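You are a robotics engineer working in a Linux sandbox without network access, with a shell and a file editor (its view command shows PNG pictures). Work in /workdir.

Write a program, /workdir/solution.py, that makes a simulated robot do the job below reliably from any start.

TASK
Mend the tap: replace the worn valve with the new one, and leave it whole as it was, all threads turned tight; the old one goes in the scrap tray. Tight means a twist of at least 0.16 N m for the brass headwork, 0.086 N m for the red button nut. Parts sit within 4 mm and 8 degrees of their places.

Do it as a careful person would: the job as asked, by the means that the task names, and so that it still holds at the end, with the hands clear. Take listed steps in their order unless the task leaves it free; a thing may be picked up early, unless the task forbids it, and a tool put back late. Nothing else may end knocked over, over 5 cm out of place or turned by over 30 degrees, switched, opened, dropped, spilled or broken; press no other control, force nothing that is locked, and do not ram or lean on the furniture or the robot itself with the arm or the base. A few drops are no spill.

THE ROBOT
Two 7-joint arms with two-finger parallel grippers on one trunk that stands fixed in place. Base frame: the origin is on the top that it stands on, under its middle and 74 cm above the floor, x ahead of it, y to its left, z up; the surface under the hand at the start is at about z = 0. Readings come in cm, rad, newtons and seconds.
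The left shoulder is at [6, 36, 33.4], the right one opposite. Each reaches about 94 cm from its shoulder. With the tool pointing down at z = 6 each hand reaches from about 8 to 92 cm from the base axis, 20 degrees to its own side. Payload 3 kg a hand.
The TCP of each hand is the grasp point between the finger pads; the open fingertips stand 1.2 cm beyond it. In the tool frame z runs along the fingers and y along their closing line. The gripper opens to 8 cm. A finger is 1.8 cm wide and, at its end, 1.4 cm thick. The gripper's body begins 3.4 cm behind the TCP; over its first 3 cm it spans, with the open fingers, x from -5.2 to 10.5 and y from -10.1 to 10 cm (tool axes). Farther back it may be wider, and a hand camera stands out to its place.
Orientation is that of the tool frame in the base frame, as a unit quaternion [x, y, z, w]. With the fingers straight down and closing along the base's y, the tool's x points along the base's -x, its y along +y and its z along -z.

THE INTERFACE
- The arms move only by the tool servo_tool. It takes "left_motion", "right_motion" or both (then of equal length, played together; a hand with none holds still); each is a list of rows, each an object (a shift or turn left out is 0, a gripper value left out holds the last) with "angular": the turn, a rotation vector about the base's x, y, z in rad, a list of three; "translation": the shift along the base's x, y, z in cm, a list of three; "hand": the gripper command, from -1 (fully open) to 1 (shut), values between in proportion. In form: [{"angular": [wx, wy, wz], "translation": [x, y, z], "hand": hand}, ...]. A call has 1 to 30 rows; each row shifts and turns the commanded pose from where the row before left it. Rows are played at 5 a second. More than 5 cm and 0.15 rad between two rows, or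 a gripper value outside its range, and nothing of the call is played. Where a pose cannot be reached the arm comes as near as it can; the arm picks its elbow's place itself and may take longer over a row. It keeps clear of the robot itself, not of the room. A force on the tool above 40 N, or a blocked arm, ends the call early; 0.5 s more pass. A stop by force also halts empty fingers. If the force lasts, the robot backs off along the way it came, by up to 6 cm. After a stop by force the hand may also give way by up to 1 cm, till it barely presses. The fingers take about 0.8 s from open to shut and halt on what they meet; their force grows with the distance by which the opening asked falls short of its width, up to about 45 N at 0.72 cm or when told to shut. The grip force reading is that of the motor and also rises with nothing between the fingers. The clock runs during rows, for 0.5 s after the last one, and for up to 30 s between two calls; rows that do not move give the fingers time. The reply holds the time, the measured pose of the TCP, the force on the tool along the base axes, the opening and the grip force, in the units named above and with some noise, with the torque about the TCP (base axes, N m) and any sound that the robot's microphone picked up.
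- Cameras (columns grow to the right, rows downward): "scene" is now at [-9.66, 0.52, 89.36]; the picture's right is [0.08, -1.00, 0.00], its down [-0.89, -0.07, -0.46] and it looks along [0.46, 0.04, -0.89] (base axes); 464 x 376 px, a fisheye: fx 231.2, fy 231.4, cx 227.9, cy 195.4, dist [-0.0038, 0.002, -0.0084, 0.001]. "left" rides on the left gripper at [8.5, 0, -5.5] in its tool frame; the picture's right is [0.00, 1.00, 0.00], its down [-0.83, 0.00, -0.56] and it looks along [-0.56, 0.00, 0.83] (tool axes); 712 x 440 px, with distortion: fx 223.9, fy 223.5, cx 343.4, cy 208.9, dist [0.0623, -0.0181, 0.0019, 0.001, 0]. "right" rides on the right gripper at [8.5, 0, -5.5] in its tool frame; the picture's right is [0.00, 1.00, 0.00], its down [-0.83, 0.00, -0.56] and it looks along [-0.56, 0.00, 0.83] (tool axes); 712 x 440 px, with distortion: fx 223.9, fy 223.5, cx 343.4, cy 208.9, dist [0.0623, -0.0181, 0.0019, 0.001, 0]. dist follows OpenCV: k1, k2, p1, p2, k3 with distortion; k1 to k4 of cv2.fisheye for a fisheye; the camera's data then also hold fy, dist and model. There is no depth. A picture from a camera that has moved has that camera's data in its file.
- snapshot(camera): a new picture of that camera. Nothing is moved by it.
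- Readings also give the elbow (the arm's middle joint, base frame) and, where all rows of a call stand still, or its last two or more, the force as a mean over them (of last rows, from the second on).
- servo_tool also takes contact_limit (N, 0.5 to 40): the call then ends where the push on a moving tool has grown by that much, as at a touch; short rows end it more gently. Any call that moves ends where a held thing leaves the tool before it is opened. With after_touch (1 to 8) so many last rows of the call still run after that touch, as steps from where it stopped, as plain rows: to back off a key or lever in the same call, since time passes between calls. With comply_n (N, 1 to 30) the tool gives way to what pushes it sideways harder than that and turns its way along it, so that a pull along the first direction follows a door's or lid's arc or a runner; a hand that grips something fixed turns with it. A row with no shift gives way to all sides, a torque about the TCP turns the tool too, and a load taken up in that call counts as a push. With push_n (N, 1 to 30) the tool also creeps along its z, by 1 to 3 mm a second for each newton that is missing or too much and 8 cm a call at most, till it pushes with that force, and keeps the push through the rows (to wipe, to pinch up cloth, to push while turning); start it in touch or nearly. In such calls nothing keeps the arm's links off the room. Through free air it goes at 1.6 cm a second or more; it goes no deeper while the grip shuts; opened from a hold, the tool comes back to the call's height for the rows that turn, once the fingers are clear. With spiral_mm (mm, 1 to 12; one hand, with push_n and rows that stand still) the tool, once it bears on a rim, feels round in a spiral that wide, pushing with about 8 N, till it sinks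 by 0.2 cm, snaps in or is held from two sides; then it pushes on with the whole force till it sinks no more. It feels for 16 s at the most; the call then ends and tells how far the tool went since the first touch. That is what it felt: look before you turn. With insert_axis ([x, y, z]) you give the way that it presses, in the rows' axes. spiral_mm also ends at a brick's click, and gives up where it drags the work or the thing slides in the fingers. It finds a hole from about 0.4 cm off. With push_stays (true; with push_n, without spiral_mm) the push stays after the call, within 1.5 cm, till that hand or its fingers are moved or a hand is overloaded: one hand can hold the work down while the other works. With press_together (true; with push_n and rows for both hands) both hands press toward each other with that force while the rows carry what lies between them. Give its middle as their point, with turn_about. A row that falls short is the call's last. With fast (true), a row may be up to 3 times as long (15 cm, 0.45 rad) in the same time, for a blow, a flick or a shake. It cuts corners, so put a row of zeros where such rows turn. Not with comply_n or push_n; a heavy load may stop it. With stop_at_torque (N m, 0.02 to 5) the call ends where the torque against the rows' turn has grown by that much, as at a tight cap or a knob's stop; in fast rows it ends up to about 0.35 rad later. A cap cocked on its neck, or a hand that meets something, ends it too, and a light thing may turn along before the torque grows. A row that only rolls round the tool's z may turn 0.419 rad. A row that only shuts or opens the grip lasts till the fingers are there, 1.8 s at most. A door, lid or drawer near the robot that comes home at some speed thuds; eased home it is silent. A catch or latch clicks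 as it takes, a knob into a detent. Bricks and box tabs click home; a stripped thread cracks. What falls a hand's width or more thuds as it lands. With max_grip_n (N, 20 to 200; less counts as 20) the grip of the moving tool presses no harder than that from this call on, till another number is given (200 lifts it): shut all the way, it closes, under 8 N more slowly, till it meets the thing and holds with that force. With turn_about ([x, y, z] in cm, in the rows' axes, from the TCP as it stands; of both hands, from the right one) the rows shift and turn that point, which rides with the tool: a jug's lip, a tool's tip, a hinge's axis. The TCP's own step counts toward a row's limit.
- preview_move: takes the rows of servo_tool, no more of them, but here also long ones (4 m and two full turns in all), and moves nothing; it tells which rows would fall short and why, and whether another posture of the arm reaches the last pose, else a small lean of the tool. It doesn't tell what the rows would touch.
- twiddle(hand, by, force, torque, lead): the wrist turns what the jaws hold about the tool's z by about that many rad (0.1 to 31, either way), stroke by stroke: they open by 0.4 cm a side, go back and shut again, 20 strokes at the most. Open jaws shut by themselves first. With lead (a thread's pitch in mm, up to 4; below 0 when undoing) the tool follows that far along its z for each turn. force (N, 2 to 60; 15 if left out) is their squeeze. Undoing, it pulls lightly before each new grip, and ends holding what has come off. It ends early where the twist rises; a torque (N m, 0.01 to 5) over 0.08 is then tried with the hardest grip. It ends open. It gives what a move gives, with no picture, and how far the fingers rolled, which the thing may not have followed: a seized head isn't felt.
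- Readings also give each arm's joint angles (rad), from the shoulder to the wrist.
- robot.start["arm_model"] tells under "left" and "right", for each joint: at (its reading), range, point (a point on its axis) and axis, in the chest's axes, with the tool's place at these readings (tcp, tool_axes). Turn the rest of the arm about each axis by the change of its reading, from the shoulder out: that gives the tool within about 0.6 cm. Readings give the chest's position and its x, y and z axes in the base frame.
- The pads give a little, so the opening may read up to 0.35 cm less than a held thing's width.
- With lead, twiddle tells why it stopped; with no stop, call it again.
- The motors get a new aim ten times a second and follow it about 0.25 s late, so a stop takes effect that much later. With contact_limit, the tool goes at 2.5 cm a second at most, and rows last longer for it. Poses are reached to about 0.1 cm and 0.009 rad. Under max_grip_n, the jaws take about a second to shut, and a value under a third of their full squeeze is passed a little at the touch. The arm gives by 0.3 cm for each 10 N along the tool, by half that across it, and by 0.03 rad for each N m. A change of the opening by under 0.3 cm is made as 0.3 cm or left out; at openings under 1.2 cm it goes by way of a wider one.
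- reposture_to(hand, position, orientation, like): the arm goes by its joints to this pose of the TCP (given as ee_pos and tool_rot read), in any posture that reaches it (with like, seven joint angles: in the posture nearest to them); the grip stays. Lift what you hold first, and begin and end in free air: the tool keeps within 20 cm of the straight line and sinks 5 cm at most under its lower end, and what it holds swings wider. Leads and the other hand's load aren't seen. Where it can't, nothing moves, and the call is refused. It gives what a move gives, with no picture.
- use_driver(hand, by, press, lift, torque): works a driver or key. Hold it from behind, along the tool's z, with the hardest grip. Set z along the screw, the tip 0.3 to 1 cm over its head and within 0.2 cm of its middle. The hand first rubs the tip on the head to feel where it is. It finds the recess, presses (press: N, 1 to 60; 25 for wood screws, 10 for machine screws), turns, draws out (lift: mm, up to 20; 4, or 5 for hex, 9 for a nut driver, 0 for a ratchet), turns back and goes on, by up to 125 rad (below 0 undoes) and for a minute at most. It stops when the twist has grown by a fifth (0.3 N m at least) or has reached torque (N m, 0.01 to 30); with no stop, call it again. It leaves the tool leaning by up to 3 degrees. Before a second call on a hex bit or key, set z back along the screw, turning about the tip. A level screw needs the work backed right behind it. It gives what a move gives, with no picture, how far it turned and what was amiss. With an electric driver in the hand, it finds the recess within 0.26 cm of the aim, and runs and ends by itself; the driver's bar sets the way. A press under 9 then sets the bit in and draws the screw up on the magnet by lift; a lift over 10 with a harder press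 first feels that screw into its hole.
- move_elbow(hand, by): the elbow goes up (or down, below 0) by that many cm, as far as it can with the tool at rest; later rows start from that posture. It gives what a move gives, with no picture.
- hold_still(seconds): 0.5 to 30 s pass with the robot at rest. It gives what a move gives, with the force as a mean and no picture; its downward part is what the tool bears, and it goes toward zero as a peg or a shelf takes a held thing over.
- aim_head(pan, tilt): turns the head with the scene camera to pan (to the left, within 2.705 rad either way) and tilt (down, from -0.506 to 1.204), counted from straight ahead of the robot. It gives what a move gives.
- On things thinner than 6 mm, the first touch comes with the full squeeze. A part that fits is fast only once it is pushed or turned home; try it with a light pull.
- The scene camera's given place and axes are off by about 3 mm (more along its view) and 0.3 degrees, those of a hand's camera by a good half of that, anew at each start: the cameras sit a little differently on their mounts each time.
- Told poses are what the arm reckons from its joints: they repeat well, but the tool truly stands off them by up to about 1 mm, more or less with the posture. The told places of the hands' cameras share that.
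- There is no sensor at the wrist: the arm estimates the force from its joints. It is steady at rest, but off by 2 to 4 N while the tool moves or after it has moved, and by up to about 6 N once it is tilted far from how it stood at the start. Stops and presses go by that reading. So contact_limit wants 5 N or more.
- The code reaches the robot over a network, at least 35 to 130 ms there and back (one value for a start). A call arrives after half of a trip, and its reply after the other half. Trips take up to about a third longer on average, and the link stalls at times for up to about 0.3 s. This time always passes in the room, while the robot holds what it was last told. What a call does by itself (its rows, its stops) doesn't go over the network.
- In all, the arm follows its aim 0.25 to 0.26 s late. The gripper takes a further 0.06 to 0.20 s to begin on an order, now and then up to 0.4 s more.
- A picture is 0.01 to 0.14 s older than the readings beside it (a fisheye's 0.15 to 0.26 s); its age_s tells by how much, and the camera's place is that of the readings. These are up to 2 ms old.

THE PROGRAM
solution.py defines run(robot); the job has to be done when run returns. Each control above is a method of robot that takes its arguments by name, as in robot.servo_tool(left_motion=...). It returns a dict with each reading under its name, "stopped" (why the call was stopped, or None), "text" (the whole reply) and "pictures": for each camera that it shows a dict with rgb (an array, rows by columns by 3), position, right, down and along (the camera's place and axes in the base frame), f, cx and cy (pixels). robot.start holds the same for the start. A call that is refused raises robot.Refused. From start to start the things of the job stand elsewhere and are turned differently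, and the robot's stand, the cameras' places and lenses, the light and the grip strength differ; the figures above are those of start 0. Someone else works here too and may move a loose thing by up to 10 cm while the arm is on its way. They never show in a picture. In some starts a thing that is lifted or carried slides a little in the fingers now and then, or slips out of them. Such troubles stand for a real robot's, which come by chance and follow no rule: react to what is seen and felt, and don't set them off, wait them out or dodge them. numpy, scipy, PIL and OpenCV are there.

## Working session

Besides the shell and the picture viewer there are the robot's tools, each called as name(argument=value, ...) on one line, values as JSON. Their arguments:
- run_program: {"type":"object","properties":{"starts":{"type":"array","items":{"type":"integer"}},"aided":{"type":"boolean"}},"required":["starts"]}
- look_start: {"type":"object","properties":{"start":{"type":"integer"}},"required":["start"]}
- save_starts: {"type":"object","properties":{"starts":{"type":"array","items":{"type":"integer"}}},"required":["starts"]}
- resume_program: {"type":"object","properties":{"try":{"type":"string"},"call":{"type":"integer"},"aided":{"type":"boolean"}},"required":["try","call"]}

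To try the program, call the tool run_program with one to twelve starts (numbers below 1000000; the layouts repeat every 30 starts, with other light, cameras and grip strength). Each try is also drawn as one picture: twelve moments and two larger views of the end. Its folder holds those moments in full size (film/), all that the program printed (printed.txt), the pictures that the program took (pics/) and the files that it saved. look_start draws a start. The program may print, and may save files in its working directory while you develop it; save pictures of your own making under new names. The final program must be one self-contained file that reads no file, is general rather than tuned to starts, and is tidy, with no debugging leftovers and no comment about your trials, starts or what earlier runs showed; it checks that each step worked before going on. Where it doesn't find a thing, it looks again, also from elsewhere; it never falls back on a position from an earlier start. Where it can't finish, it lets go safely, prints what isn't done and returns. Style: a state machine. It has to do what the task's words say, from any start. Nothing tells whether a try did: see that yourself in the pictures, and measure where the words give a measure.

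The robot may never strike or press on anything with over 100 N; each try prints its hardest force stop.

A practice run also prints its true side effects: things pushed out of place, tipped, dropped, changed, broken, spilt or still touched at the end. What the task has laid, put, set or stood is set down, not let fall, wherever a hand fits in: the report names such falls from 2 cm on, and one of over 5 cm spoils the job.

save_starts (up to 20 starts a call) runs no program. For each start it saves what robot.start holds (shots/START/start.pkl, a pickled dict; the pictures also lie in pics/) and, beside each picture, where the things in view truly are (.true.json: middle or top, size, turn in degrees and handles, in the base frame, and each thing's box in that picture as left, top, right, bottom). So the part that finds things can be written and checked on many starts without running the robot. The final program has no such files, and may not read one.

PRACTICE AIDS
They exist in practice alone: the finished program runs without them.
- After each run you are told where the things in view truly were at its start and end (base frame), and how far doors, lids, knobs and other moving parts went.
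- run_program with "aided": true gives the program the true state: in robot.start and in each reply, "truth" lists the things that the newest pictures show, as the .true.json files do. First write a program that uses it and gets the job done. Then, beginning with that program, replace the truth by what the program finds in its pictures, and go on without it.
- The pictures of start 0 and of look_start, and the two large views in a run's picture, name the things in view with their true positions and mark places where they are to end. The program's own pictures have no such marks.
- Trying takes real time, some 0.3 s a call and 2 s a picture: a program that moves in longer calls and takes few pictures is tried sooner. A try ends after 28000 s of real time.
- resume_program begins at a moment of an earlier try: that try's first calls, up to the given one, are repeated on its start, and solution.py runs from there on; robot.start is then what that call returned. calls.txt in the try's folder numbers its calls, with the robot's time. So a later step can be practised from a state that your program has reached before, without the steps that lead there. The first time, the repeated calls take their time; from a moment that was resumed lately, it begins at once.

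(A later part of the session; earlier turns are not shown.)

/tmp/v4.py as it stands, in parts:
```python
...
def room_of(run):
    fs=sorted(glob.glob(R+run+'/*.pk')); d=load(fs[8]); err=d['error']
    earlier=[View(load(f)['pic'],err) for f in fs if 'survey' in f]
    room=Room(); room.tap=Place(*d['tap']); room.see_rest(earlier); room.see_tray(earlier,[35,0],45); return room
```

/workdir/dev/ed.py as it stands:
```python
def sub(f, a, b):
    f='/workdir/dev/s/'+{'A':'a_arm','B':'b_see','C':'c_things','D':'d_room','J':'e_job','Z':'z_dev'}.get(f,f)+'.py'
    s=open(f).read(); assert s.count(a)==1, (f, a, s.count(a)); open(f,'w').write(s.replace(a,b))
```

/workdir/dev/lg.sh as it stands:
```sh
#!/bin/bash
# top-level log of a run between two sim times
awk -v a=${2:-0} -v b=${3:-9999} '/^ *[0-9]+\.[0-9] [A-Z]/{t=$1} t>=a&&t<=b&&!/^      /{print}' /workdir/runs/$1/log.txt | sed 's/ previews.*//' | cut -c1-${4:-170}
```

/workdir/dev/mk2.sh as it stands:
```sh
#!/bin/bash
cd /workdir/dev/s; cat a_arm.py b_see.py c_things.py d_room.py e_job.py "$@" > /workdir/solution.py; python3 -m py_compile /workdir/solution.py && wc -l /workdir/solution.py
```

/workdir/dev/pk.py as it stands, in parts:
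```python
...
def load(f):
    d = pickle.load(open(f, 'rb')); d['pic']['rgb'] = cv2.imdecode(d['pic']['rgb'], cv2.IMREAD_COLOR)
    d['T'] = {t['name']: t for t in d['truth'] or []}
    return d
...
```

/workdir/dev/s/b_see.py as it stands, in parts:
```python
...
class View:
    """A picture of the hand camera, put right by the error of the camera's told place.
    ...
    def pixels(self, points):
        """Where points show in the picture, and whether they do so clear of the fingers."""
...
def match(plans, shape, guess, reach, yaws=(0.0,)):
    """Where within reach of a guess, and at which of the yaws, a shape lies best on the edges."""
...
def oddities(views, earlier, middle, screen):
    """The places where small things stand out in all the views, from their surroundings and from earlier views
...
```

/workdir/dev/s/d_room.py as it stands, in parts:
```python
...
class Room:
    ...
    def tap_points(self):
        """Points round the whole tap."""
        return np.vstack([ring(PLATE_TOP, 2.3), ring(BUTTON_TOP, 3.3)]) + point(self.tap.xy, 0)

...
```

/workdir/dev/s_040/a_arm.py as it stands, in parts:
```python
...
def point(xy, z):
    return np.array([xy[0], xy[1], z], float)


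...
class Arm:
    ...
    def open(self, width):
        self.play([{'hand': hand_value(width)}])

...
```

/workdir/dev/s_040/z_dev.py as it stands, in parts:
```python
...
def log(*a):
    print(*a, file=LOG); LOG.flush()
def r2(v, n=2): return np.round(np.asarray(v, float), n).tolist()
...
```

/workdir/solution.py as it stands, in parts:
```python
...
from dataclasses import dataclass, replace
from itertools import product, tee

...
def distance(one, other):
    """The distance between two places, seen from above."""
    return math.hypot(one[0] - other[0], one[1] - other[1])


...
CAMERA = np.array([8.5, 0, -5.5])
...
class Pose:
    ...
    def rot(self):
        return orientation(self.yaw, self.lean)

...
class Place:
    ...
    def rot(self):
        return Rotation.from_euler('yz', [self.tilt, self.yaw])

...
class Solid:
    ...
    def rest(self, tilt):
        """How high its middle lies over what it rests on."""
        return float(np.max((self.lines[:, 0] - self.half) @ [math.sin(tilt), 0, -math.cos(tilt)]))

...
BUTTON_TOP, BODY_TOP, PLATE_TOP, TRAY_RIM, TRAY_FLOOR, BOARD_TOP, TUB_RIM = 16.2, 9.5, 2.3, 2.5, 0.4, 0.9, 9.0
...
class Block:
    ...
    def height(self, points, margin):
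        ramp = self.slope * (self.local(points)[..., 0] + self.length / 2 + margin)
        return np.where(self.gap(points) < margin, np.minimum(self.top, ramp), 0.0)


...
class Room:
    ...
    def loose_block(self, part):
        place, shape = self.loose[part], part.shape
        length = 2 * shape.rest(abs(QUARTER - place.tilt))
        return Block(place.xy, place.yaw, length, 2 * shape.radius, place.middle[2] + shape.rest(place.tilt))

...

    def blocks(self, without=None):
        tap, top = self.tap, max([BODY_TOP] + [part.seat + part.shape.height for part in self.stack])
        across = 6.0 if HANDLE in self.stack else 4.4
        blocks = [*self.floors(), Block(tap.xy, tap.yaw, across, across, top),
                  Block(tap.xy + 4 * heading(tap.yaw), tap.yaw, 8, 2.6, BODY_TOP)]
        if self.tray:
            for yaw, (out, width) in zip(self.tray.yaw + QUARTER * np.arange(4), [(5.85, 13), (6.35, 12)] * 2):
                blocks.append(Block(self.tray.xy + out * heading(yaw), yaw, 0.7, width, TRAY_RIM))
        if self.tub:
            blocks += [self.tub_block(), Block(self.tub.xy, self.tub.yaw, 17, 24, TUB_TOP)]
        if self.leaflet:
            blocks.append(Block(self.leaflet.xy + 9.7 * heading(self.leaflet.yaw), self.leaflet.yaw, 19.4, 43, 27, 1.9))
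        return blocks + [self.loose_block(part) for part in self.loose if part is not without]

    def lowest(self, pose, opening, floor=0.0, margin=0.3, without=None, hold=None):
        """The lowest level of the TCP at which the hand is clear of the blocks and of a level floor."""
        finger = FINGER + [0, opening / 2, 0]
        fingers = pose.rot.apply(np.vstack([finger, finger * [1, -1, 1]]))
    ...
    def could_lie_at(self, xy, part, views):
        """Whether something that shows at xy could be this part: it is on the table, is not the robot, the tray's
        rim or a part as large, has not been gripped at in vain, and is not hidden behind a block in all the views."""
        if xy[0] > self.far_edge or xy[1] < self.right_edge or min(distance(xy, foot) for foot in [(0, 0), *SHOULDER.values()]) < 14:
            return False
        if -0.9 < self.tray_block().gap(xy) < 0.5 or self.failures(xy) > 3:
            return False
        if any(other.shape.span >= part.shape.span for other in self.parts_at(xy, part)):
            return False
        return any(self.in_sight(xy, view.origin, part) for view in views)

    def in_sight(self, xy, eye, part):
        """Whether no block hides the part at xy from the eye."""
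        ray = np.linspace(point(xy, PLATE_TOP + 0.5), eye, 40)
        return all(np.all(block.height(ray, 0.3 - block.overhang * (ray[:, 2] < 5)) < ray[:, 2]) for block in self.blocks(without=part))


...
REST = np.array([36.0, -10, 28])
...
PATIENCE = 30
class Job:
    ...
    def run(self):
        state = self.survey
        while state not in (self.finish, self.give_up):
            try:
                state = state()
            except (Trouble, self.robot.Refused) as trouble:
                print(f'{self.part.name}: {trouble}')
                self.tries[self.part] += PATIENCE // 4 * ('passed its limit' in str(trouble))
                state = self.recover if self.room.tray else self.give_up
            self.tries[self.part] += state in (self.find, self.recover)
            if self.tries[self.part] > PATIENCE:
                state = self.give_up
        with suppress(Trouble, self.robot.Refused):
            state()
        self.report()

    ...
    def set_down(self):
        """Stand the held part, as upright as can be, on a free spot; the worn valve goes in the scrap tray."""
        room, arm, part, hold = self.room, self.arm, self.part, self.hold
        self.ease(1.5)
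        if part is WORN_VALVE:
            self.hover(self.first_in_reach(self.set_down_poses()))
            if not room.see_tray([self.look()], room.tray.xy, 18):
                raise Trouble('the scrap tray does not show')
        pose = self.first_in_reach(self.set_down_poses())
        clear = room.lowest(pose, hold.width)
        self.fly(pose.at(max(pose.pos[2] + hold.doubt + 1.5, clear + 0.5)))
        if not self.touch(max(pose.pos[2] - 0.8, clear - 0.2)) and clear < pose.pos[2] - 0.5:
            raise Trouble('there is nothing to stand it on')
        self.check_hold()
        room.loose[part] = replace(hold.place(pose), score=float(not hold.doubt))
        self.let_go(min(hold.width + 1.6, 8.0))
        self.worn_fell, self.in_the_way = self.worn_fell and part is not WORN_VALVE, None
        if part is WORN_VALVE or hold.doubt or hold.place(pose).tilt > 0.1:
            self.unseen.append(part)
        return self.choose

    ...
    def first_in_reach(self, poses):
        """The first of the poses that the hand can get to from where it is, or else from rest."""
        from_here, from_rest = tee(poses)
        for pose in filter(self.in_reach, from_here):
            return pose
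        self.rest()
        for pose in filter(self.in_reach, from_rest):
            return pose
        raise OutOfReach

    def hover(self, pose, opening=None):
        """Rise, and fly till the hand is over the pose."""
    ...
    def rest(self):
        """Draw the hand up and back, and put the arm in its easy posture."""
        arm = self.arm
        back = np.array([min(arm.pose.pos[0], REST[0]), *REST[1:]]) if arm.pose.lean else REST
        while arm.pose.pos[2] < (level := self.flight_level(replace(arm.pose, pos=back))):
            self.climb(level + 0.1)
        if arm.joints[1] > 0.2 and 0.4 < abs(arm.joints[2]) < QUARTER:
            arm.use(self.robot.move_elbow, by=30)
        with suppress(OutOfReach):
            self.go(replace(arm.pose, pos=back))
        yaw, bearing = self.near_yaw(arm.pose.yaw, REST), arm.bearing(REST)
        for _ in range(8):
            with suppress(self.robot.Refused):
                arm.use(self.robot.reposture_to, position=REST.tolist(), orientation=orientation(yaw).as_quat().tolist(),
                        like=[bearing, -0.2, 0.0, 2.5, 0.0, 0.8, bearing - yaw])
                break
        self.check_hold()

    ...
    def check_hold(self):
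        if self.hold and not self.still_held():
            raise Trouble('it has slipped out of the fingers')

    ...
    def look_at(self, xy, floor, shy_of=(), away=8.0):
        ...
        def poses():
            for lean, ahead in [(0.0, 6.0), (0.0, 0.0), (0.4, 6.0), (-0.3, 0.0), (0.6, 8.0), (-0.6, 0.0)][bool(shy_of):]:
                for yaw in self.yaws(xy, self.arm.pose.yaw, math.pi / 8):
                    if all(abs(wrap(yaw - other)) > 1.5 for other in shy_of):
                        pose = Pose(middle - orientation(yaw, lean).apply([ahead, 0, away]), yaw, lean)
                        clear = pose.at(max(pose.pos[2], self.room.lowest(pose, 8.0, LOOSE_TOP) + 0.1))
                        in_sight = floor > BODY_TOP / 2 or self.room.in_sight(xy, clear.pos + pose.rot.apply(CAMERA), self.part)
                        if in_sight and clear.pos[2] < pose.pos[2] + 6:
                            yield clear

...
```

View /workdir/runs/041_start102/film.png

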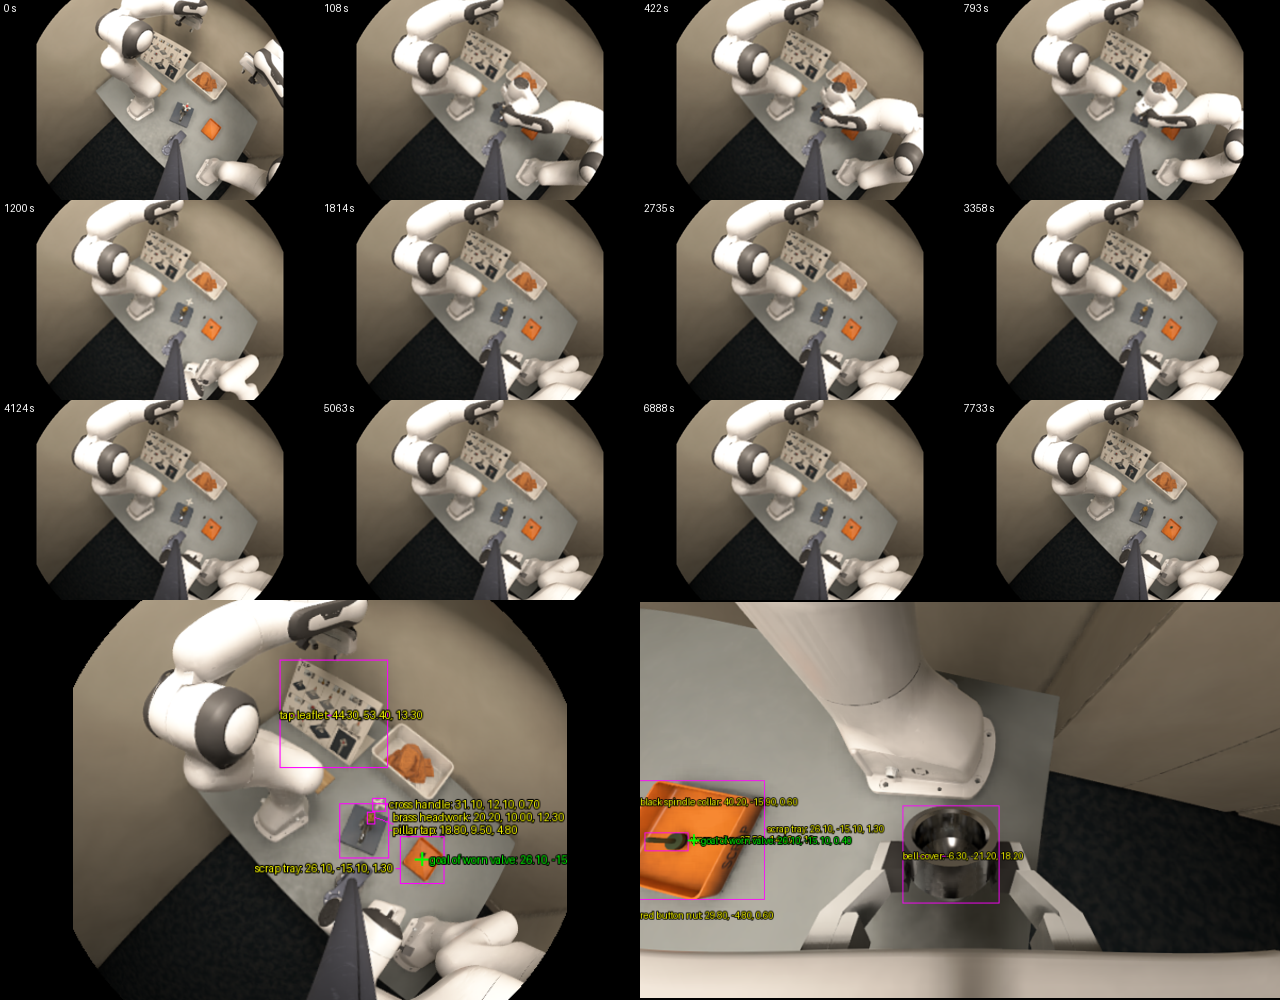

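```bash
cd /workdir; grep -n "^ *[0-9]*\.[0-9] [A-Z]" runs/041_start102/log.txt | awk -F: '$2+0>985' | cut -c1-90 | head -24; L=$(grep -n "PICK bell cover" runs/041_start102/log.txt | tail -1 | cut -d: -f1); sed -n "$((L-3)),$((L+42))p" runs/041_start102/log.txt | cut -c1-215
```

```text
778: 992.9 FETCH bell cover previews 321 cpu 69
788:1015.5 RECOVER bell cover previews 356 cpu 74
795:1024.5 FIND bell cover previews 357 cpu 74
967:1273.8 PICK bell cover previews 588 cpu 111
973:1309.5 RECOVER bell cover previews 985 cpu 123
978:1341.7 FIND bell cover previews 985 cpu 123
989:1366.8 FETCH bell cover previews 1122 cpu 128
998:1404.8 SET_DOWN bell cover previews 1249 cpu 133
1004:1637.1 RECOVER bell cover previews 4106 cpu 261
1006:1866.5 SET_DOWN bell cover previews 4106 cpu 261
1011:2100.6 RECOVER bell cover previews 7066 cpu 378
1013:2326.1 SET_DOWN bell cover previews 7066 cpu 378
1018:2578.5 RECOVER bell cover previews 10272 cpu 506
1020:2827.2 SET_DOWN bell cover previews 10272 cpu 507
1025:3085.3 RECOVER bell cover previews 13560 cpu 631
1027:3332.7 SET_DOWN bell cover previews 13560 cpu 631
1032:3562.3 RECOVER bell cover previews 16472 cpu 746
1034:3785.2 SET_DOWN bell cover previews 16472 cpu 746
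1039:4029.3 RECOVER bell cover previews 19582 cpu 875
1041:4274.7 SET_DOWN bell cover previews 19582 cpu 875
1046:4524.5 RECOVER bell cover previews 22696 cpu 1000
1048:4761.4 SET_DOWN bell cover previews 22696 cpu 1000
1053:5010.8 RECOVER bell cover previews 25860 cpu 1125
1055:5252.3 SET_DOWN bell cover previews 25860 cpu 1125
      . 1273.8 servo 1   [15.7, 1.46, 11.77] F [0.7, 0.3, 1.5] T 0.07 w 7.99 q [0.7, -0.0, 0.6, 2.8, 0.0, 0.4, 0.9] 
      find_part 3 [15.75, 1.45, 2.05] yaw 291 tilt 90 score 0.28
   examine [18.7, 2.4] -> None | true [-5.9, -26.6, 1.8] yaw 75.0 tilt 143
1273.8 PICK bell cover previews 588 cpu 111
      . 1306.3 servo 1   [15.69, 1.45, 13.57] F [0.3, -0.3, 0.0] T -0.15 w 7.99 q [0.8, -0.1, 0.6, 2.8, 0.1, 0.4, 0.8] 
      . 1308.5 servo 8   [36.03, -10.02, 28.03] F [0.2, 0.3, 0.2] T -0.02 w 7.99 q [0.5, -0.4, 0.2, 2.6, 0.1, 0.9, 0.2] 
      . 1309.5 repos 0  {'hand': 'right', 'position': [36.0, -10.0, 28.0], 'orientation': [-0.22403581137498305, 0.9745809126088778, 0.0, 0.0], 'like': [0.714090698612158, -0.2, 0.0, 2.5, 0.0, 0.8, 0.262183524952037
   TROUBLE in first_in_reach : the hand cannot get there
   TROUBLE in pick : the hand cannot get there
1309.5 RECOVER bell cover previews 985 cpu 123
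      . 1339.3 servo 1   [36.02, -9.98, 28.0] F [0.3, 0.5, 0.5] T 0.02 w 7.99 q [0.7, -0.4, 0.0, 2.6, 0.0, 0.9, 0.3] 
      . 1340.1 servo 1 [-0.9975]  [36.03, -9.99, 28.0] F [0.4, 0.4, 0.4] T 0.03 w 7.99 q [0.7, -0.4, 0.0, 2.6, 0.0, 0.9, 0.3] 
      . 1340.9 servo 1   [36.03, -9.98, 28.0] F [0.4, 0.5, 0.4] T 0.03 w 7.99 q [0.7, -0.4, 0.0, 2.6, 0.0, 0.9, 0.3] 
      . 1341.7 repos 0  {'hand': 'right', 'position': [36.0, -10.0, 28.0], 'orientation': [-0.22295969227190426, 0.974827664575651, 0.0, 0.0], 'like': [0.714090698612158, -0.2, 0.0, 2.5, 0.0, 0.8, 0.2643916182298965
1341.7 FIND bell cover previews 985 cpu 123
   first_in_reach [-6.51, -22.32, 8.68] yaw 1.63 lean -0.60
      . 1355.3 servo 14 [-1.0]  [-6.57, -22.38, 13.81] F [2.5, -0.4, 1.4] T -0.1 w 7.99 q [1.0, -1.1, 1.4, 2.9, 1.1, 1.7, -0.4] 
      . 1356.4 servo 2   [-6.52, -22.35, 8.69] F [1.2, -0.7, 2.1] T 0.07 w 7.99 q [0.8, -1.1, 1.6, 2.9, 1.2, 1.6, -0.5] 
      find_part 1 [-6.28, -25.63, 1.5] yaw 4 tilt 0 score 0.45
      . 1362.8 servo 2   [-6.5, -22.33, 13.9] F [1.0, 0.0, 0.2] T -0.1 w 7.99 q [1.0, -1.1, 1.4, 2.9, 1.1, 1.7, -0.4] 
      . 1363.8 servo 6   [-6.49, -19.85, 16.75] F [1.1, -0.9, 0.3] T -0.18 w 7.99 q [0.9, -1.1, 1.3, 2.9, 0.9, 1.8, -0.4] 
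      . 1366.8 repos 0  {'hand': 'right', 'position': [36.0, -10.0, 28.0], 'orientation': [-0.7264264358466551, 0.6872442311894118, 0.0, 0.0], 'like': [0.714090698612158, -0.2, 0.0, 2.5, 0.0, 0.8, -0.912124725113729
   TROUBLE in first_in_reach : the hand cannot get there
      find_part 1 [-6.29, -25.63, 1.5] yaw 3 tilt 0 score 0.45
   examine [-6.3, -26.8] -> [-6.29, -25.63, 1.5] yaw 3 tilt 0 score 0.45 | true [-5.9, -26.6, 1.8] yaw 75.0 tilt 143
1366.8 FETCH bell cover previews 1122 cpu 128
   first_in_reach [-6.43, -25.11, 1.64] yaw 1.83 lean -0.90
      . 1395.1 servo 14 [-0.5838446845946568]  [-6.39, -25.23, 13.77] F [3.1, 0.1, 1.5] T -0.04 w 6.29 q [1.2, -0.3, 1.0, 2.9, 0.4, 1.3, -0.0] 
      . 1396.2 servo 2   [-6.43, -25.13, 8.55] F [2.0, -0.9, 1.7] T 0.12 w 6.29 q [1.1, 0.1, 1.0, 2.9, 0.2, 1.1, 0.2] 
      . 1399.7 servo 14  {'contact_limit': 9} [-6.39, -25.2, 1.58] F [2.6, -0.1, 1.8] T 0.18 w 6.29 q [1.3, 0.5, 0.7, 2.8, -0.2, 0.8, 0.4] 
      . 1400.5 servo 1  {'contact_limit': 7} [-6.39, -25.2, 1.6] F [2.6, -0.2, 1.8] T 0.18 w 6.29 q [1.3, 0.5, 0.7, 2.8, -0.2, 0.8, 0.4] 
      . 1402.3 servo 1 [1.0] {'max_grip_n': 22} [-6.39, -25.2, 1.59] F [2.6, 0.0, 1.9] T 0.18 w 4.03 q [1.3, 0.5, 0.7, 2.8, -0.2, 0.8, 0.4] 
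      . 1403.1 servo 1   [-6.47, -25.12, 1.68] F [2.5, -1.1, 0.9] T 0.07 w 4.03 q [1.3, 0.5, 0.7, 2.8, -0.2, 0.8, 0.4] 
      . 1404.8 servo 3   [-6.63, -24.9, 3.12] F [-4.7, 0.4, -4.4] T -0.21 w 3.92 q [1.2, 0.4, 0.8, 2.8, -0.1, 0.9, 0.4] 
1404.8 SET_DOWN bell cover previews 1249 cpu 133
      . 1406.4 servo 4   [-6.47, -25.04, 14.19] F [2.6, -0.3, -0.7] T -0.16 w 3.89 q [1.1, -0.3, 1.1, 2.9, 0.5, 1.4, -0.1] 
      . 1407.4 servo 6   [-6.47, -20.7, 18.23] F [2.2, -1.3, 0.7] T -0.08 w 3.89 q [1.1, -0.3, 1.0, 2.8, 0.4, 1.5, -0.1] 
      . 1637.1 servo 5   [-6.47, -20.53, 18.29] F [2.3, -1.6, 1.1] T -0.09 w 3.89 q [1.1, -0.3, 1.0, 2.8, 0.4, 1.5, -0.1] 
   TROUBLE in first_in_reach : the hand cannot get there
   TROUBLE in set_down : the hand cannot get there
1637.1 RECOVER bell cover previews 4106 cpu 261
      . 1866.5 servo 5   [-6.48, -20.53, 18.29] F [2.4, -1.7, 1.2] T -0.1 w 3.89 q [1.1, -0.3, 1.0, 2.8, 0.4, 1.5, -0.1] 
1866.5 SET_DOWN bell cover previews 4106 cpu 261
      . 1868.3 servo 5   [-6.48, -20.53, 18.29] F [2.5, -1.7, 1.3] T -0.1 w 3.89 q [1.1, -0.3, 1.0, 2.8, 0.4, 1.5, -0.1] 
      . 2100.6 servo 5   [-6.48, -20.54, 18.29] F [2.2, -1.9, 1.3] T -0.06 w 3.89 q [1.1, -0.3, 1.0, 2.8, 0.4, 1.5, -0.1] 
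   TROUBLE in first_in_reach : the hand cannot get there
```

```bash
cd /workdir; dev/lg.sh 041_start39 0 400 150 | grep -v first_in_reach | head -40; echo ------; dev/lg.sh 041_start103 0 9999 150 | grep -v "first_in_reach" | sed -n '/SET_DOWN cross/,$p' | grep -E "handle|INJECT|cover" | head -50
```

```text
   0.0 SURVEY red button nut
  11.2 AIM red button nut
  27.5 TAKE red button nut
   feel foot-seat 0.01
  44.9 UNSCREW red button nut
 113.2 SET_DOWN red button nut
   INJECTED DROP red button nut [23.32, 7.43, 18.09] lean -0.07
   TROUBLE in set_down : injected drop
 119.2 RECOVER red button nut
 125.1 FIND red button nut
   examine [23.4, 7.4] -> None | true [6.2, -5.2, 0.9] yaw 150.0 tilt 87 (old)
   examine [27.8, 9.1] -> None | true [6.2, -5.2, 0.9] yaw 150.0 tilt 87 (old)
   examine [14.4, 6.9] -> None | true [6.2, -5.2, 0.9] yaw 150.0 tilt 87
   examine [26.8, 32.2] -> None | true [6.2, -5.2, 0.9] yaw 150.0 tilt 87 (old)
   examine [35.6, 50.9] -> None | true [6.2, -5.2, 0.9] yaw 150.0 tilt 87 (old)
   examine [55.0, -2.6] -> None | true [6.2, -5.2, 0.9] yaw 150.0 tilt 87 (old)
   examine [27.2, 38.9] -> None | true [6.2, -5.2, 0.9] yaw 150.0 tilt 87 (old)
   examine [23.0, 31.8] -> None | true [6.2, -5.2, 0.9] yaw 150.0 tilt 87 (old)
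   examine [41.2, 6.6] -> None | true [6.2, -5.2, 0.9] yaw 150.0 tilt 87 (old)
   TROUBLE in find : it is nowhere to be seen
 272.3 RECOVER red button nut
 275.7 FIND red button nut
   examine [20.0, -15.1] -> None | true [6.2, -5.2, 0.9] yaw 150.0 tilt 87 (old)
   examine [27.7, 9.2] -> None | true [6.2, -5.2, 0.9] yaw 150.0 tilt 87
   examine [27.6, 11.7] -> None | true [6.2, -5.2, 0.9] yaw 150.0 tilt 87 (old)
   examine [27.2, 14.1] -> None | true [6.2, -5.2, 0.9] yaw 150.0 tilt 87 (old)
   examine [26.0, 22.5] -> None | true [6.2, -5.2, 0.9] yaw 150.0 tilt 87 (old)
   examine [31.9, -11.5] -> None | true [6.2, -5.2, 0.9] yaw 150.0 tilt 87
   examine [14.3, 6.9] -> None | true [6.2, -5.2, 0.9] yaw 150.0 tilt 87
   examine [26.8, 32.4] -> None | true [6.2, -5.2, 0.9] yaw 150.0 tilt 87 (old)
   TROUBLE in find : it is nowhere to be seen
------
 153.0 SET_DOWN cross handle
 192.0 TAKE bell cover
 206.5 SET_DOWN bell cover
   INJECTED DROP worn valve [26.79, -5.95, 15.4] lean -0.20
   INJECTED square error 0
 609.5 FIND bell cover
 611.6 PICK bell cover
 625.7 FIT bell cover
   INJECTED DROP bell cover [22.64, 16.23, 19.4] lean -0.38
 636.1 RECOVER bell cover
 643.4 TAKE bell cover
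 651.4 RECOVER bell cover
 658.9 FIND bell cover
 692.0 FIND cross handle
 793.7 RECOVER cross handle
 801.1 FIND cross handle
 889.9 RECOVER cross handle
 901.0 FIND cross handle
 962.1 GIVE_UP cross handle
 964.2 FINISH cross handle
END 969.0 troubles {'red button nut': 1, 'cross handle': 36, 'spindle collar': 1, 'bell cover': 4, 'brass headwork': 1, 'worn valve': 4, 'new valve': 
```

View /workdir/runs/041_start103/film.png

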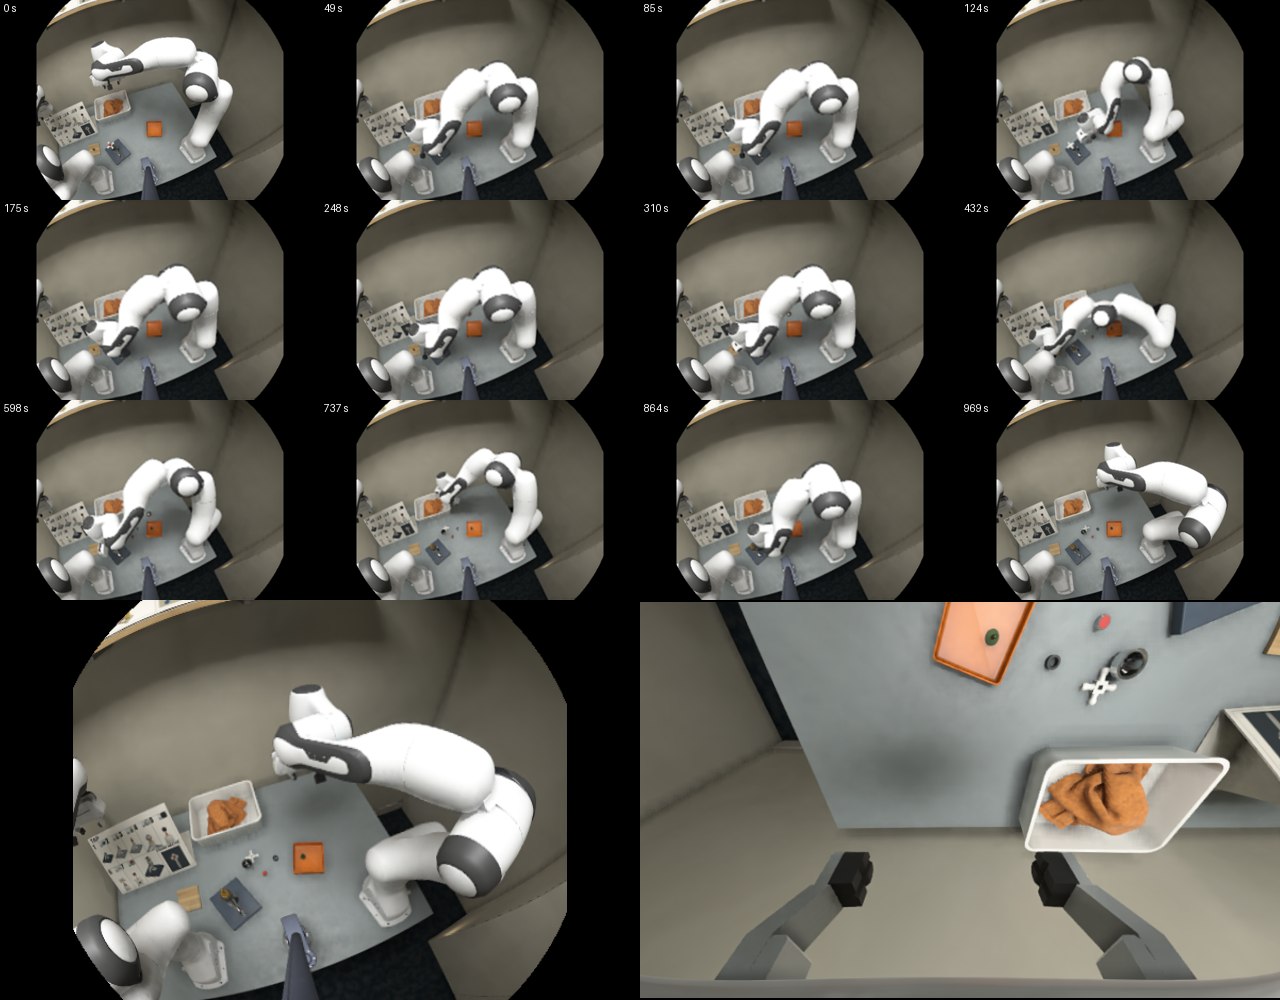

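```bash
cd /workdir; sed -n '/658.9 FIND/,/793.7 RECOVER/p' runs/041_start103/log.txt | grep -E "examine|find_part|FIND" | cut -c1-150 | head -40; echo; dev/lg.sh 041_start71 500 1100 150 | grep -v first_in_reach | sed -n '/INJECTED DROP brass/,$p' | head -32
```

```text
 658.9 FIND bell cover previews 51 cpu 34
      find_part 1 [33.83, -4.1, 1.97] yaw 350 tilt 115 score 0.19
      find_part 1 [33.8, -4.13, 1.97] yaw 349 tilt 115 score 0.20
   examine [33.0, -2.8] -> None | true [33.1, 10.0, 1.9] yaw -33.0 tilt 130 (old)
      find_part 1 [33.55, 8.81, 1.5] yaw 0 tilt 180 score 0.58
      find_part 3 [33.69, 8.8, 1.5] yaw 6 tilt 180 score 0.56
   examine [35.1, 8.0] -> [33.69, 8.8, 1.5] yaw 6 tilt 180 score 0.56 | true [33.1, 10.0, 1.9] yaw -33.0 tilt 130 (old)
 692.0 FIND cross handle previews 56 cpu 39
   examine [35.1, 8.4] -> None | true [36.7, 6.7, 0.7] yaw -99.0 tilt 0 (old)
      find_part 1 [32.99, -2.65, 0.65] yaw 58 tilt 0 score 0.14
      find_part 1 [33.1, -2.91, 0.65] yaw 17 tilt 0 score 0.13
   examine [33.1, -2.7] -> None | true [36.7, 6.7, 0.7] yaw -99.0 tilt 0 (old)
      find_part 1 [28.45, 3.21, 0.65] yaw 11 tilt 0 score 0.13
      find_part 1 [28.45, 3.19, 0.65] yaw 10 tilt 0 score 0.13
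   examine [28.3, 3.2] -> None | true [36.7, 6.7, 0.7] yaw -99.0 tilt 0 (old)
      find_part 1 [26.96, 13.67, 2.95] yaw 23 tilt 180 score 0.20
      find_part 1 [27.13, 13.8, 0.65] yaw 27 tilt 180 score 0.31
   examine [29.5, 15.1] -> None | true [36.7, 6.7, 0.7] yaw -99.0 tilt 0 (old)
      find_part 1 [35.33, -12.0, 1.05] yaw 64 tilt 0 score 0.15
      find_part 1 [35.32, -11.99, 1.05] yaw 64 tilt 0 score 0.14
   examine [35.7, -11.8] -> None | true [36.7, 6.7, 0.7] yaw -99.0 tilt 0 (old)
      find_part 1 [53.34, -0.94, 0.65] yaw 0 tilt 0 score 0.10
      find_part 1 [53.15, -0.93, 0.65] yaw 0 tilt 0 score 0.10
   examine [52.7, -2.5] -> None | true [36.7, 6.7, 0.7] yaw -99.0 tilt 0 (old)
      find_part 1 [26.4, 13.52, 0.65] yaw 18 tilt 180 score 0.37
      find_part 3 [26.16, 13.49, 0.65] yaw 24 tilt 180 score 0.14
   examine [25.9, 13.1] -> None | true [36.7, 6.7, 0.7] yaw -99.0 tilt 0 (old)
      find_part 1 [31.82, 31.12, 1.55] yaw 1 tilt 0 score 0.13
      find_part 1 [31.83, 31.12, 1.55] yaw 1 tilt 0 score 0.13
   examine [31.7, 32.2] -> None | true [36.7, 6.7, 0.7] yaw -99.0 tilt 0 (old)
      find_part 1 [14.21, 8.38, 0.65] yaw 17 tilt 0 score 0.11
      find_part 1 [14.22, 8.37, 0.65] yaw 18 tilt 0 score 0.12
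   examine [15.5, 9.0] -> None | true [36.7, 6.7, 0.7] yaw -99.0 tilt 0 (old)
      find_part 1 [24.33, 26.46, 2.95] yaw 25 tilt 180 score 0.34
      find_part 3 [24.19, 26.26, 0.65] yaw 23 tilt 0 score 0.08
   examine [23.7, 27.4] -> None | true [36.7, 6.7, 0.7] yaw -99.0 tilt 0 (old)
      find_part 1 [14.39, 15.04, 0.65] yaw 41 tilt 0 score 0.14
      find_part 1 [15.33, 15.74, 2.95] yaw 29 tilt 180 score 0.65
   examine [11.5, 13.8] -> None | true [36.7, 6.7, 0.7] yaw -99.0 tilt 0 (old)

   INJECTED DROP brass headwork [34.62, 8.18, 15.93] lean -0.18
   TROUBLE in fit : injected drop
 525.4 RECOVER brass headwork
 532.2 FIND brass headwork
   examine [34.6, 8.2] -> None | true [34.8, 8.0, 3.9] yaw -130.0 tilt 12
   examine [24.8, 29.3] -> None | true [34.8, 8.0, 3.9] yaw -130.0 tilt 12
   examine [33.9, 18.7] -> None | true [34.8, 8.0, 3.9] yaw -130.0 tilt 12
   examine [27.8, 5.9] -> None | true [34.8, 8.0, 3.9] yaw -130.0 tilt 12
   examine [35.0, -0.2] -> None | true [34.8, 8.0, 3.9] yaw -130.0 tilt 12
 587.8 FIND bell cover
   examine [34.6, 8.1] -> [35.23, 8.1, 1.5] yaw 4 tilt 180 score 0.62 | true [35.1, 8.1, 1.5] yaw -145.0 tilt 180
 606.2 FIND cross handle
   examine [34.9, -0.3] -> [34.92, -0.29, 0.65] yaw 30 tilt 0 score 0.68 | true [34.8, -0.3, 0.7] yaw -149.0 tilt 0
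 609.4 FIND spindle collar
   examine [33.8, 18.8] -> [33.85, 18.77, 0.6] yaw -1 tilt 0 score 0.68 | true [33.8, 18.8, 0.6] yaw -112.0 tilt 0
 614.0 FIND red button nut
   examine [27.9, 5.9] -> [27.92, 5.9, 0.6] yaw 3 tilt 0 score 1.19 | true [27.9, 5.9, 0.6] yaw -40.0 tilt 0
 618.2 FIND brass headwork
   examine [24.8, 29.3] -> None | true [34.8, 8.0, 3.9] yaw -130.0 tilt 12
   examine [24.6, 29.6] -> None | true [34.8, 8.0, 3.9] yaw -130.0 tilt 12
   examine [27.8, 41.2] -> None | true [34.8, 8.0, 3.9] yaw -130.0 tilt 12
   examine [34.1, 18.8] -> None | true [34.8, 8.0, 3.9] yaw -130.0 tilt 12
   examine [27.8, 5.9] -> None | true [34.8, 8.0, 3.9] yaw -130.0 tilt 12
   examine [34.8, -0.1] -> None | true [34.8, 8.0, 3.9] yaw -130.0 tilt 12
 684.6 FETCH brass headwork
   TROUBLE in fetch : it is not between the fingers
 703.5 RECOVER brass headwork
 714.1 FIND brass headwork
   examine [24.6, 29.6] -> None | true [34.8, 8.0, 3.9] yaw -130.0 tilt 12
   examine [24.7, 29.2] -> None | true [34.8, 8.0, 3.9] yaw -130.0 tilt 12
   examine [25.4, 36.1] -> None | true [34.8, 8.0, 3.9] yaw -130.0 tilt 12 (old)
   examine [27.8, 41.2] -> None | true [34.8, 8.0, 3.9] yaw -130.0 tilt 12
```

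```bash
cd /workdir; python3 - <<'E'
import glob,re,collections
rows=[]
for f in sorted(glob.glob('runs/0[34]*/log.txt')):
    if '102' in f: continue
    L=[l for l in open(f) if not l.startswith('      ')]
    last=None; tr=False; nf=0
    for l in L:
        m=re.match(r' *([\d.]+) ([A-Z_]+) (.*) previews (\d+)',l)
        if m:
            if last: rows.append((int(m[4])-last[3],last[1],last[2],tr,nf,f.split('/')[1],last[0]))
            last=(m[1],m[2],m[3],int(m[4])); tr=False; nf=0
        elif 'TROUBLE' in l and 'cannot get' in l: tr=True
        elif 'first_in_reach' in l: nf+=1
for st in ('SET_DOWN','PICK','FETCH','FIT'):
    ok=sorted([r for r in rows if r[1]==st and not r[3]],reverse=True)
    print(st,len(ok),[(r[0],r[2].split()[-1],r[5][:3]+r[5][9:]) for r in ok[:9]])
    print('   fail',sorted([r[0] for r in rows if r[1]==st and r[3]],reverse=True)[:12])
E
grep -c . runs/041_start102/calls.txt; awk '$0~/1404\.8/' runs/041_start102/calls.txt | head -3; du -sh runs; df -h /workdir | tail -1
```

```text
SET_DOWN 549 [(1324, 'valve', '03467'), (511, 'valve', '03153'), (495, 'cover', '03469'), (209, 'valve', '03216'), (52, 'valve', '03464'), (12, 'valve', '04064'), (11, 'valve', '03664'), (11, 'valve', '03364'), (9, 'valve', '03134')]
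   fail [259, 2]
PICK 355 [(181, 'valve', '0329'), (179, 'valve', '03469'), (173, 'valve', '04072'), (168, 'valve', '03669'), (148, 'valve', '03672'), (140, 'valve', '03142'), (138, 'valve', '03365'), (130, 'valve', '03361'), (124, 'valve', '03153')]
   fail [160, 1, 1, 1, 1, 1, 1, 1, 0, 0, 0, 0]
FETCH 189 [(83, 'nut', '03467'), (80, 'nut', '03467'), (56, 'headwork', '04171'), (48, 'valve', '03366'), (47, 'nut', '04074'), (47, 'nut', '03467'), (46, 'nut', '03467'), (45, 'nut', '04074'), (37, 'nut', '04074')]
   fail [380, 380, 380, 10, 1, 0, 0, 0, 0, 0, 0, 0]
FIT 235 [(22, 'valve', '03343'), (20, 'valve', '03673'), (20, 'valve', '03664'), (20, 'valve', '03364'), (2, 'collar', '03669'), (2, 'collar', '03467'), (2, 'collar', '03365'), (2, 'nut', '04174'), (2, 'nut', '04074')]
   fail [20, 20]
42369
2014 1404.8 s servo_tool
5.1G	runs
/dev/vda        252G  7.4G   74G  10% /
```

```bash
cd /workdir; cat /tmp/v4.py | head -40; ls runs/041_start39/*.pk | head -40 | xargs -n1 basename | tr '\n' ' '; cat dev/t_search2.py | head -50
```

```text
exec(open('/workdir/dev/base.py').read())
class A(Arm):
    def __init__(s): s.side='right'; s.pose=Pose(REST,0.5)
def job(room,part):
    j=Job.__new__(Job); j.room=room; j.arm=A(); j.part=part; j.tries=Counter(); return j
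P=lambda ps,n=3:[(r2(p.pos),round(float(p.yaw),2),round(float(p.lean),2)) for p in ps[:n]]
def room_of(run):
    fs=sorted(glob.glob(R+run+'/*.pk')); d=load(fs[8]); err=d['error']
    earlier=[View(load(f)['pic'],err) for f in fs if 'survey' in f]
    room=Room(); room.tap=Place(*d['tap']); room.see_rest(earlier); room.see_tray(earlier,[35,0],45); return room
001_survey_nut.pk 002_survey_nut.pk 003_survey_nut.pk 004_aim_nut.pk 005_aim_nut.pk 006_aim_nut.pk 007_aim_nut.pk 008_find_nut.pk 009_find_nut.pk 010_find_nut.pk 011_find_nut.pk 012_find_nut.pk 013_find_nut.pk 014_find_nut.pk 015_find_nut.pk 016_find_nut.pk 017_find_nut.pk 018_find_nut.pk 019_find_nut.pk 020_find_nut.pk 021_find_nut.pk 022_find_nut.pk 023_find_nut.pk 024_find_nut.pk 025_find_nut.pk 026_find_nut.pk 027_find_nut.pk 028_find_nut.pk 029_find_nut.pk 030_find_nut.pk 031_find_nut.pk 032_find_nut.pk 033_find_nut.pk 034_find_nut.pk 035_find_nut.pk 036_find_nut.pk 037_find_nut.pk 038_find_nut.pk 039_find_nut.pk 040_find_nut.pk exec(open('/workdir/dev/t_search.py').read().split("def one")[0])
import os
def prep(job):
    run,sv,fs,later=job
    ds=[load(f) for f in fs]; err=ds[0]['error']; key=fs[0].split('_')[-1][:-3]; part=PARTS[key]
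    views=[View(d['pic'],err) for d in ds]; earlier=[View(load(f)['pic'],err) for f in sv]
    room=Room(); room.tap=Place(*ds[0]['tap']); room.see_rest(earlier); room.see_tray(earlier,[35,0],45); room.see_tray(views,room.tray.xy,18)
    K=ds[-1]['known']; t=K.get(TRUE[key] if key!='valve' else 'worn valve')
    if not t or t['centre'][2]>5: return None
    loose={k:K[TRUE[k]]['centre'] for k in PARTS if k!=key and TRUE[k] in K and K[TRUE[k]]['centre'][2]<5}
    return dict(run=run,key=key,t=t,loose=loose,err=err,pics=[v.picture for v in views],old=[v.picture for v in earlier],
                room={k:(getattr(room,k) and vars(getattr(room,k))) for k in ('tap','tray','board','tub','leaflet')},edges=(room.far_edge,room.right_edge))
def cases(pattern):
    f='/tmp/cases_%s.pk'%pattern.strip('*')
    if not os.path.exists(f):
        jobs=[j for run in sorted(glob.glob(R+pattern)) for j in tours(run.split('/')[-1])]
        with Pool(2) as p: pickle.dump([c for c in p.map(prep,jobs) if c],open(f,'wb'))
    for c in pickle.load(open(f,'rb')):
        room=Room()
        for k,v in c['room'].items(): setattr(room,k,v and Place(**v))
        room.far_edge,room.right_edge=c['edges']; room.loose={PARTS[k]:Place(np.array(v,float)) for k,v in c['loose'].items()}
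        part=PARTS[c['key']]; room.stack=[p for p in room.stack if p not in room.loose and p is not part]
        yield c,room,part,[View(p,c['err']) for p in c['pics']],[View(p,c['err']) for p in c['old']],np.array(c['t']['centre'][:2])
```

```bash
cd /workdir; cat > /tmp/n1.py <<'E'
exec(open('/tmp/v4.py').read())
run='041_start39'; room=room_of(run)
fs=sorted(glob.glob(R+run+'/*.pk')); ims=[]; vs=[]
for f in fs[7:32]:
    d=load(f); p=d['pic']
    if p['position'][2]>37: print(f[-16:],r2(p['position']),r2(p['along'])); vs.append(View(p,d['error']))
for v in [vs[0]]+vs[3:6]:
    im=v.picture['rgb'].copy(); u,w,ok=v.pixels(np.array([6.2,-5.2,0.9])); cv2.circle(im,(int(u),int(w)),14,(0,255,0),1); ims.append(im)
cv2.imwrite('/tmp/n1.png',np.vstack([np.hstack(ims[:2]),np.hstack(ims[2:4])])[...,::-1])
print(r2(oddities(vs[3:6],None,point([23.4,7.4],0.6),room.tap_points())[:25],0))
E
python3 /tmp/n1.py
```

```text
/011_find_nut.pk [15.4, -0.08, 43.43] [0.57, 0.0, -0.82]
/012_find_nut.pk [31.43, -20.05, 41.45] [0.56, 0.0, -0.83]
/013_find_nut.pk [24.9, 15.18, 41.41] [0.47, 0.32, -0.83]
/014_find_nut.pk [37.38, -0.06, 39.47] [0.56, 0.0, -0.83]
/015_find_nut.pk [49.23, -12.46, 39.49] [-0.48, 0.29, -0.83]
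/016_find_nut.pk [46.47, 16.46, 39.39] [-0.57, -0.03, -0.82]
[[20.0, -15.0], [28.0, 9.0], [22.0, -24.0], [22.0, 37.0], [44.0, 17.0], [36.0, 32.0], [32.0, -11.0], [19.0, 17.0], [33.0, -23.0], [14.0, 18.0], [18.0, 22.0], [36.0, 38.0], [16.0, 22.0], [44.0, 1.0], [14.0, 7.0], [52.0, 13.0], [44.0, 26.0], [28.0, -12.0], [12.0, 21.0], [36.0, 44.0], [56.0, 5.0], [27.0, 32.0], [53.0, 4.0], [6.0, 28.0], [49.0, 10.0]]
```

View /tmp/n1.png

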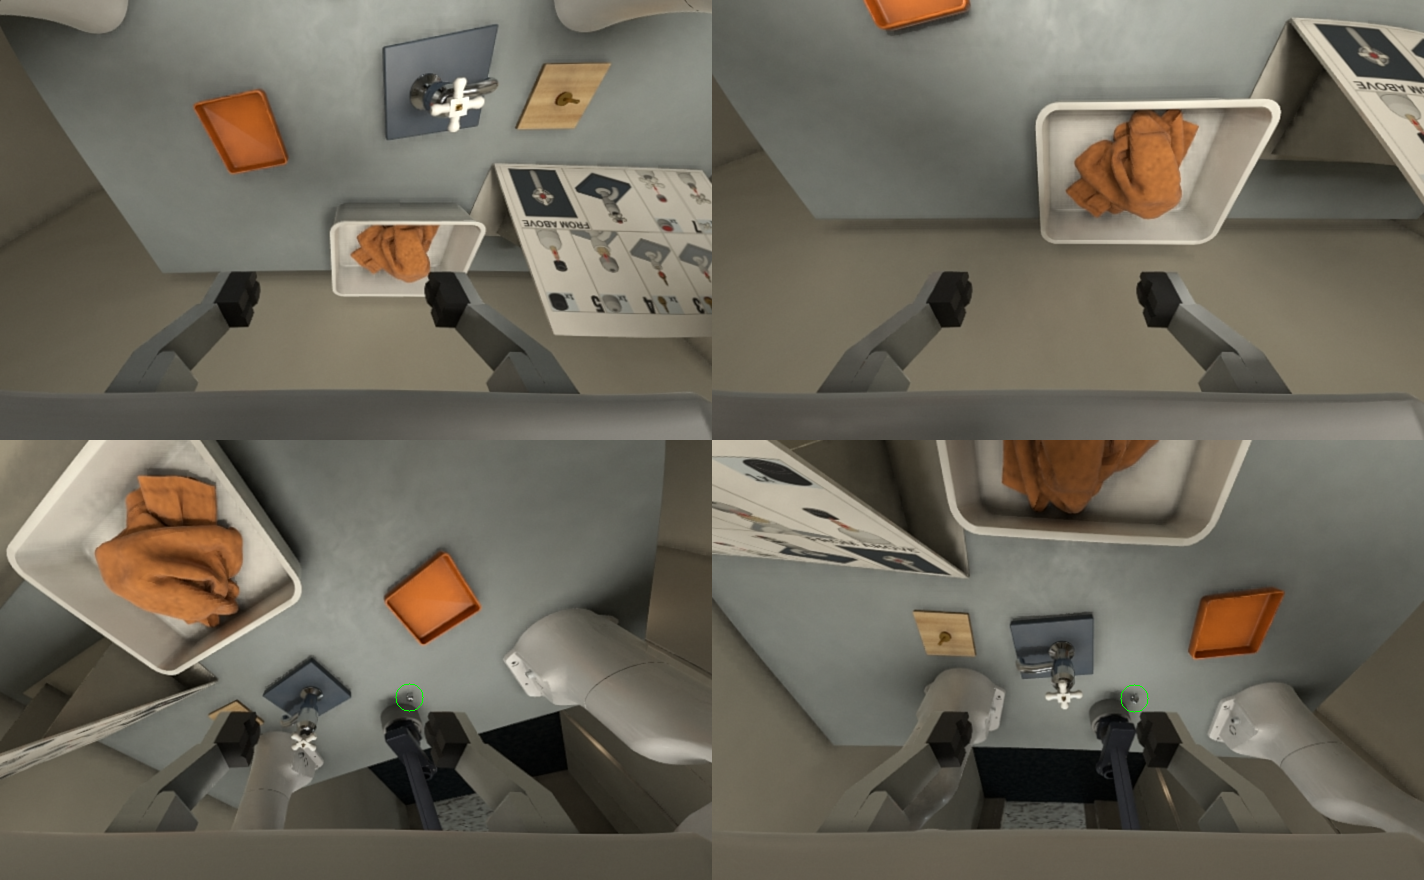

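```bash
cd /workdir; cp -r dev/s dev/s_041; python3 - <<'E'
exec(open('/workdir/dev/ed.py').read())
sub('A','from itertools import product, tee','from itertools import chain, islice, product, tee')
sub('J','''        """The first of the poses that the hand can get to from where it is, or else from rest."""
        from_here, from_rest = tee(poses)
        for pose in filter(self.in_reach, from_here):
            return pose
        self.rest()
        for pose in filter(self.in_reach, from_rest):
            return pose
        raise OutOfReach
''','''        """The first of the poses that the hand can get to from where it is, or else from rest.
        Of a long row of poses only a sample is tried."""
        from_here, from_rest = tee(poses)
        for pose in filter(self.in_reach, islice(from_here, 40)):
            return pose
        self.rest()
        for pose in filter(self.in_reach, chain(islice(from_rest, 200), islice(from_rest, 0, None, 13))):
            return pose
        raise OutOfReach
''')
sub('J','''                self.tries[self.part] += PATIENCE // 4 * ('passed its limit' in str(trouble))
''','''                self.tries[self.part] += PATIENCE // 4 * ('passed its limit' in str(trouble)) + 2 * isinstance(trouble, OutOfReach)
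''')
sub('J','''        back = np.array([min(arm.pose.pos[0], REST[0]), *REST[1:]]) if arm.pose.lean else REST
''','''        back = np.array([np.clip(arm.pose.pos[0], 24, REST[0]), *REST[1:]]) if arm.pose.lean else REST
''')
sub('J','''                break
        self.check_hold()

    def climb''','''                break
        self.check_hold()
        if distance(arm.pose.pos, back) > 15:
            raise OutOfReach

    def climb''')
sub('D','''        return any(self.in_sight(xy, view.origin, part) for view in views)

    def in_sight(self, xy, eye, part):
        """Whether no block hides the part at xy from the eye."""
        ray = np.linspace(point(xy, PLATE_TOP + 0.5), eye, 40)
        return all(np.all(block.height(ray, 0.3 - block.overhang * (ray[:, 2] < 5)) < ray[:, 2]) for block in self.blocks(without=part))
''','''        return any(self.in_sight(xy, view.origin) for view in views)

    def in_sight(self, xy, eye):
        """Whether nothing large hides a part at xy from the eye."""
        ray = np.linspace(point(xy, PLATE_TOP + 0.5), eye, 40)
        return all(np.all(block.height(ray, 0.3 - block.overhang * (ray[:, 2] < 5)) < ray[:, 2]) for block in self.fixtures())
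''')
sub('D','''    def blocks(self, without=None):
        tap, top''','''    def fixtures(self):
        """The blocks of all but the loose parts."""
        tap, top''')
sub('D','''        return blocks + [self.loose_block(part) for part in self.loose if part is not without]
''','''        return blocks

    def blocks(self, without=None):
        return self.fixtures() + [self.loose_block(part) for part in self.loose if part is not without]
''')
sub('J','clear.pos + pose.rot.apply(CAMERA), self.part)','clear.pos + pose.rot.apply(CAMERA))')
E
dev/mk2.sh; cp solution.py dev/clean_042.py; python3 -c "
import ast,sys
src=open('solution.py').read(); print(max(len(l) for l in src.split('\n')))"
```

```text
1528 /workdir/solution.py
140
```

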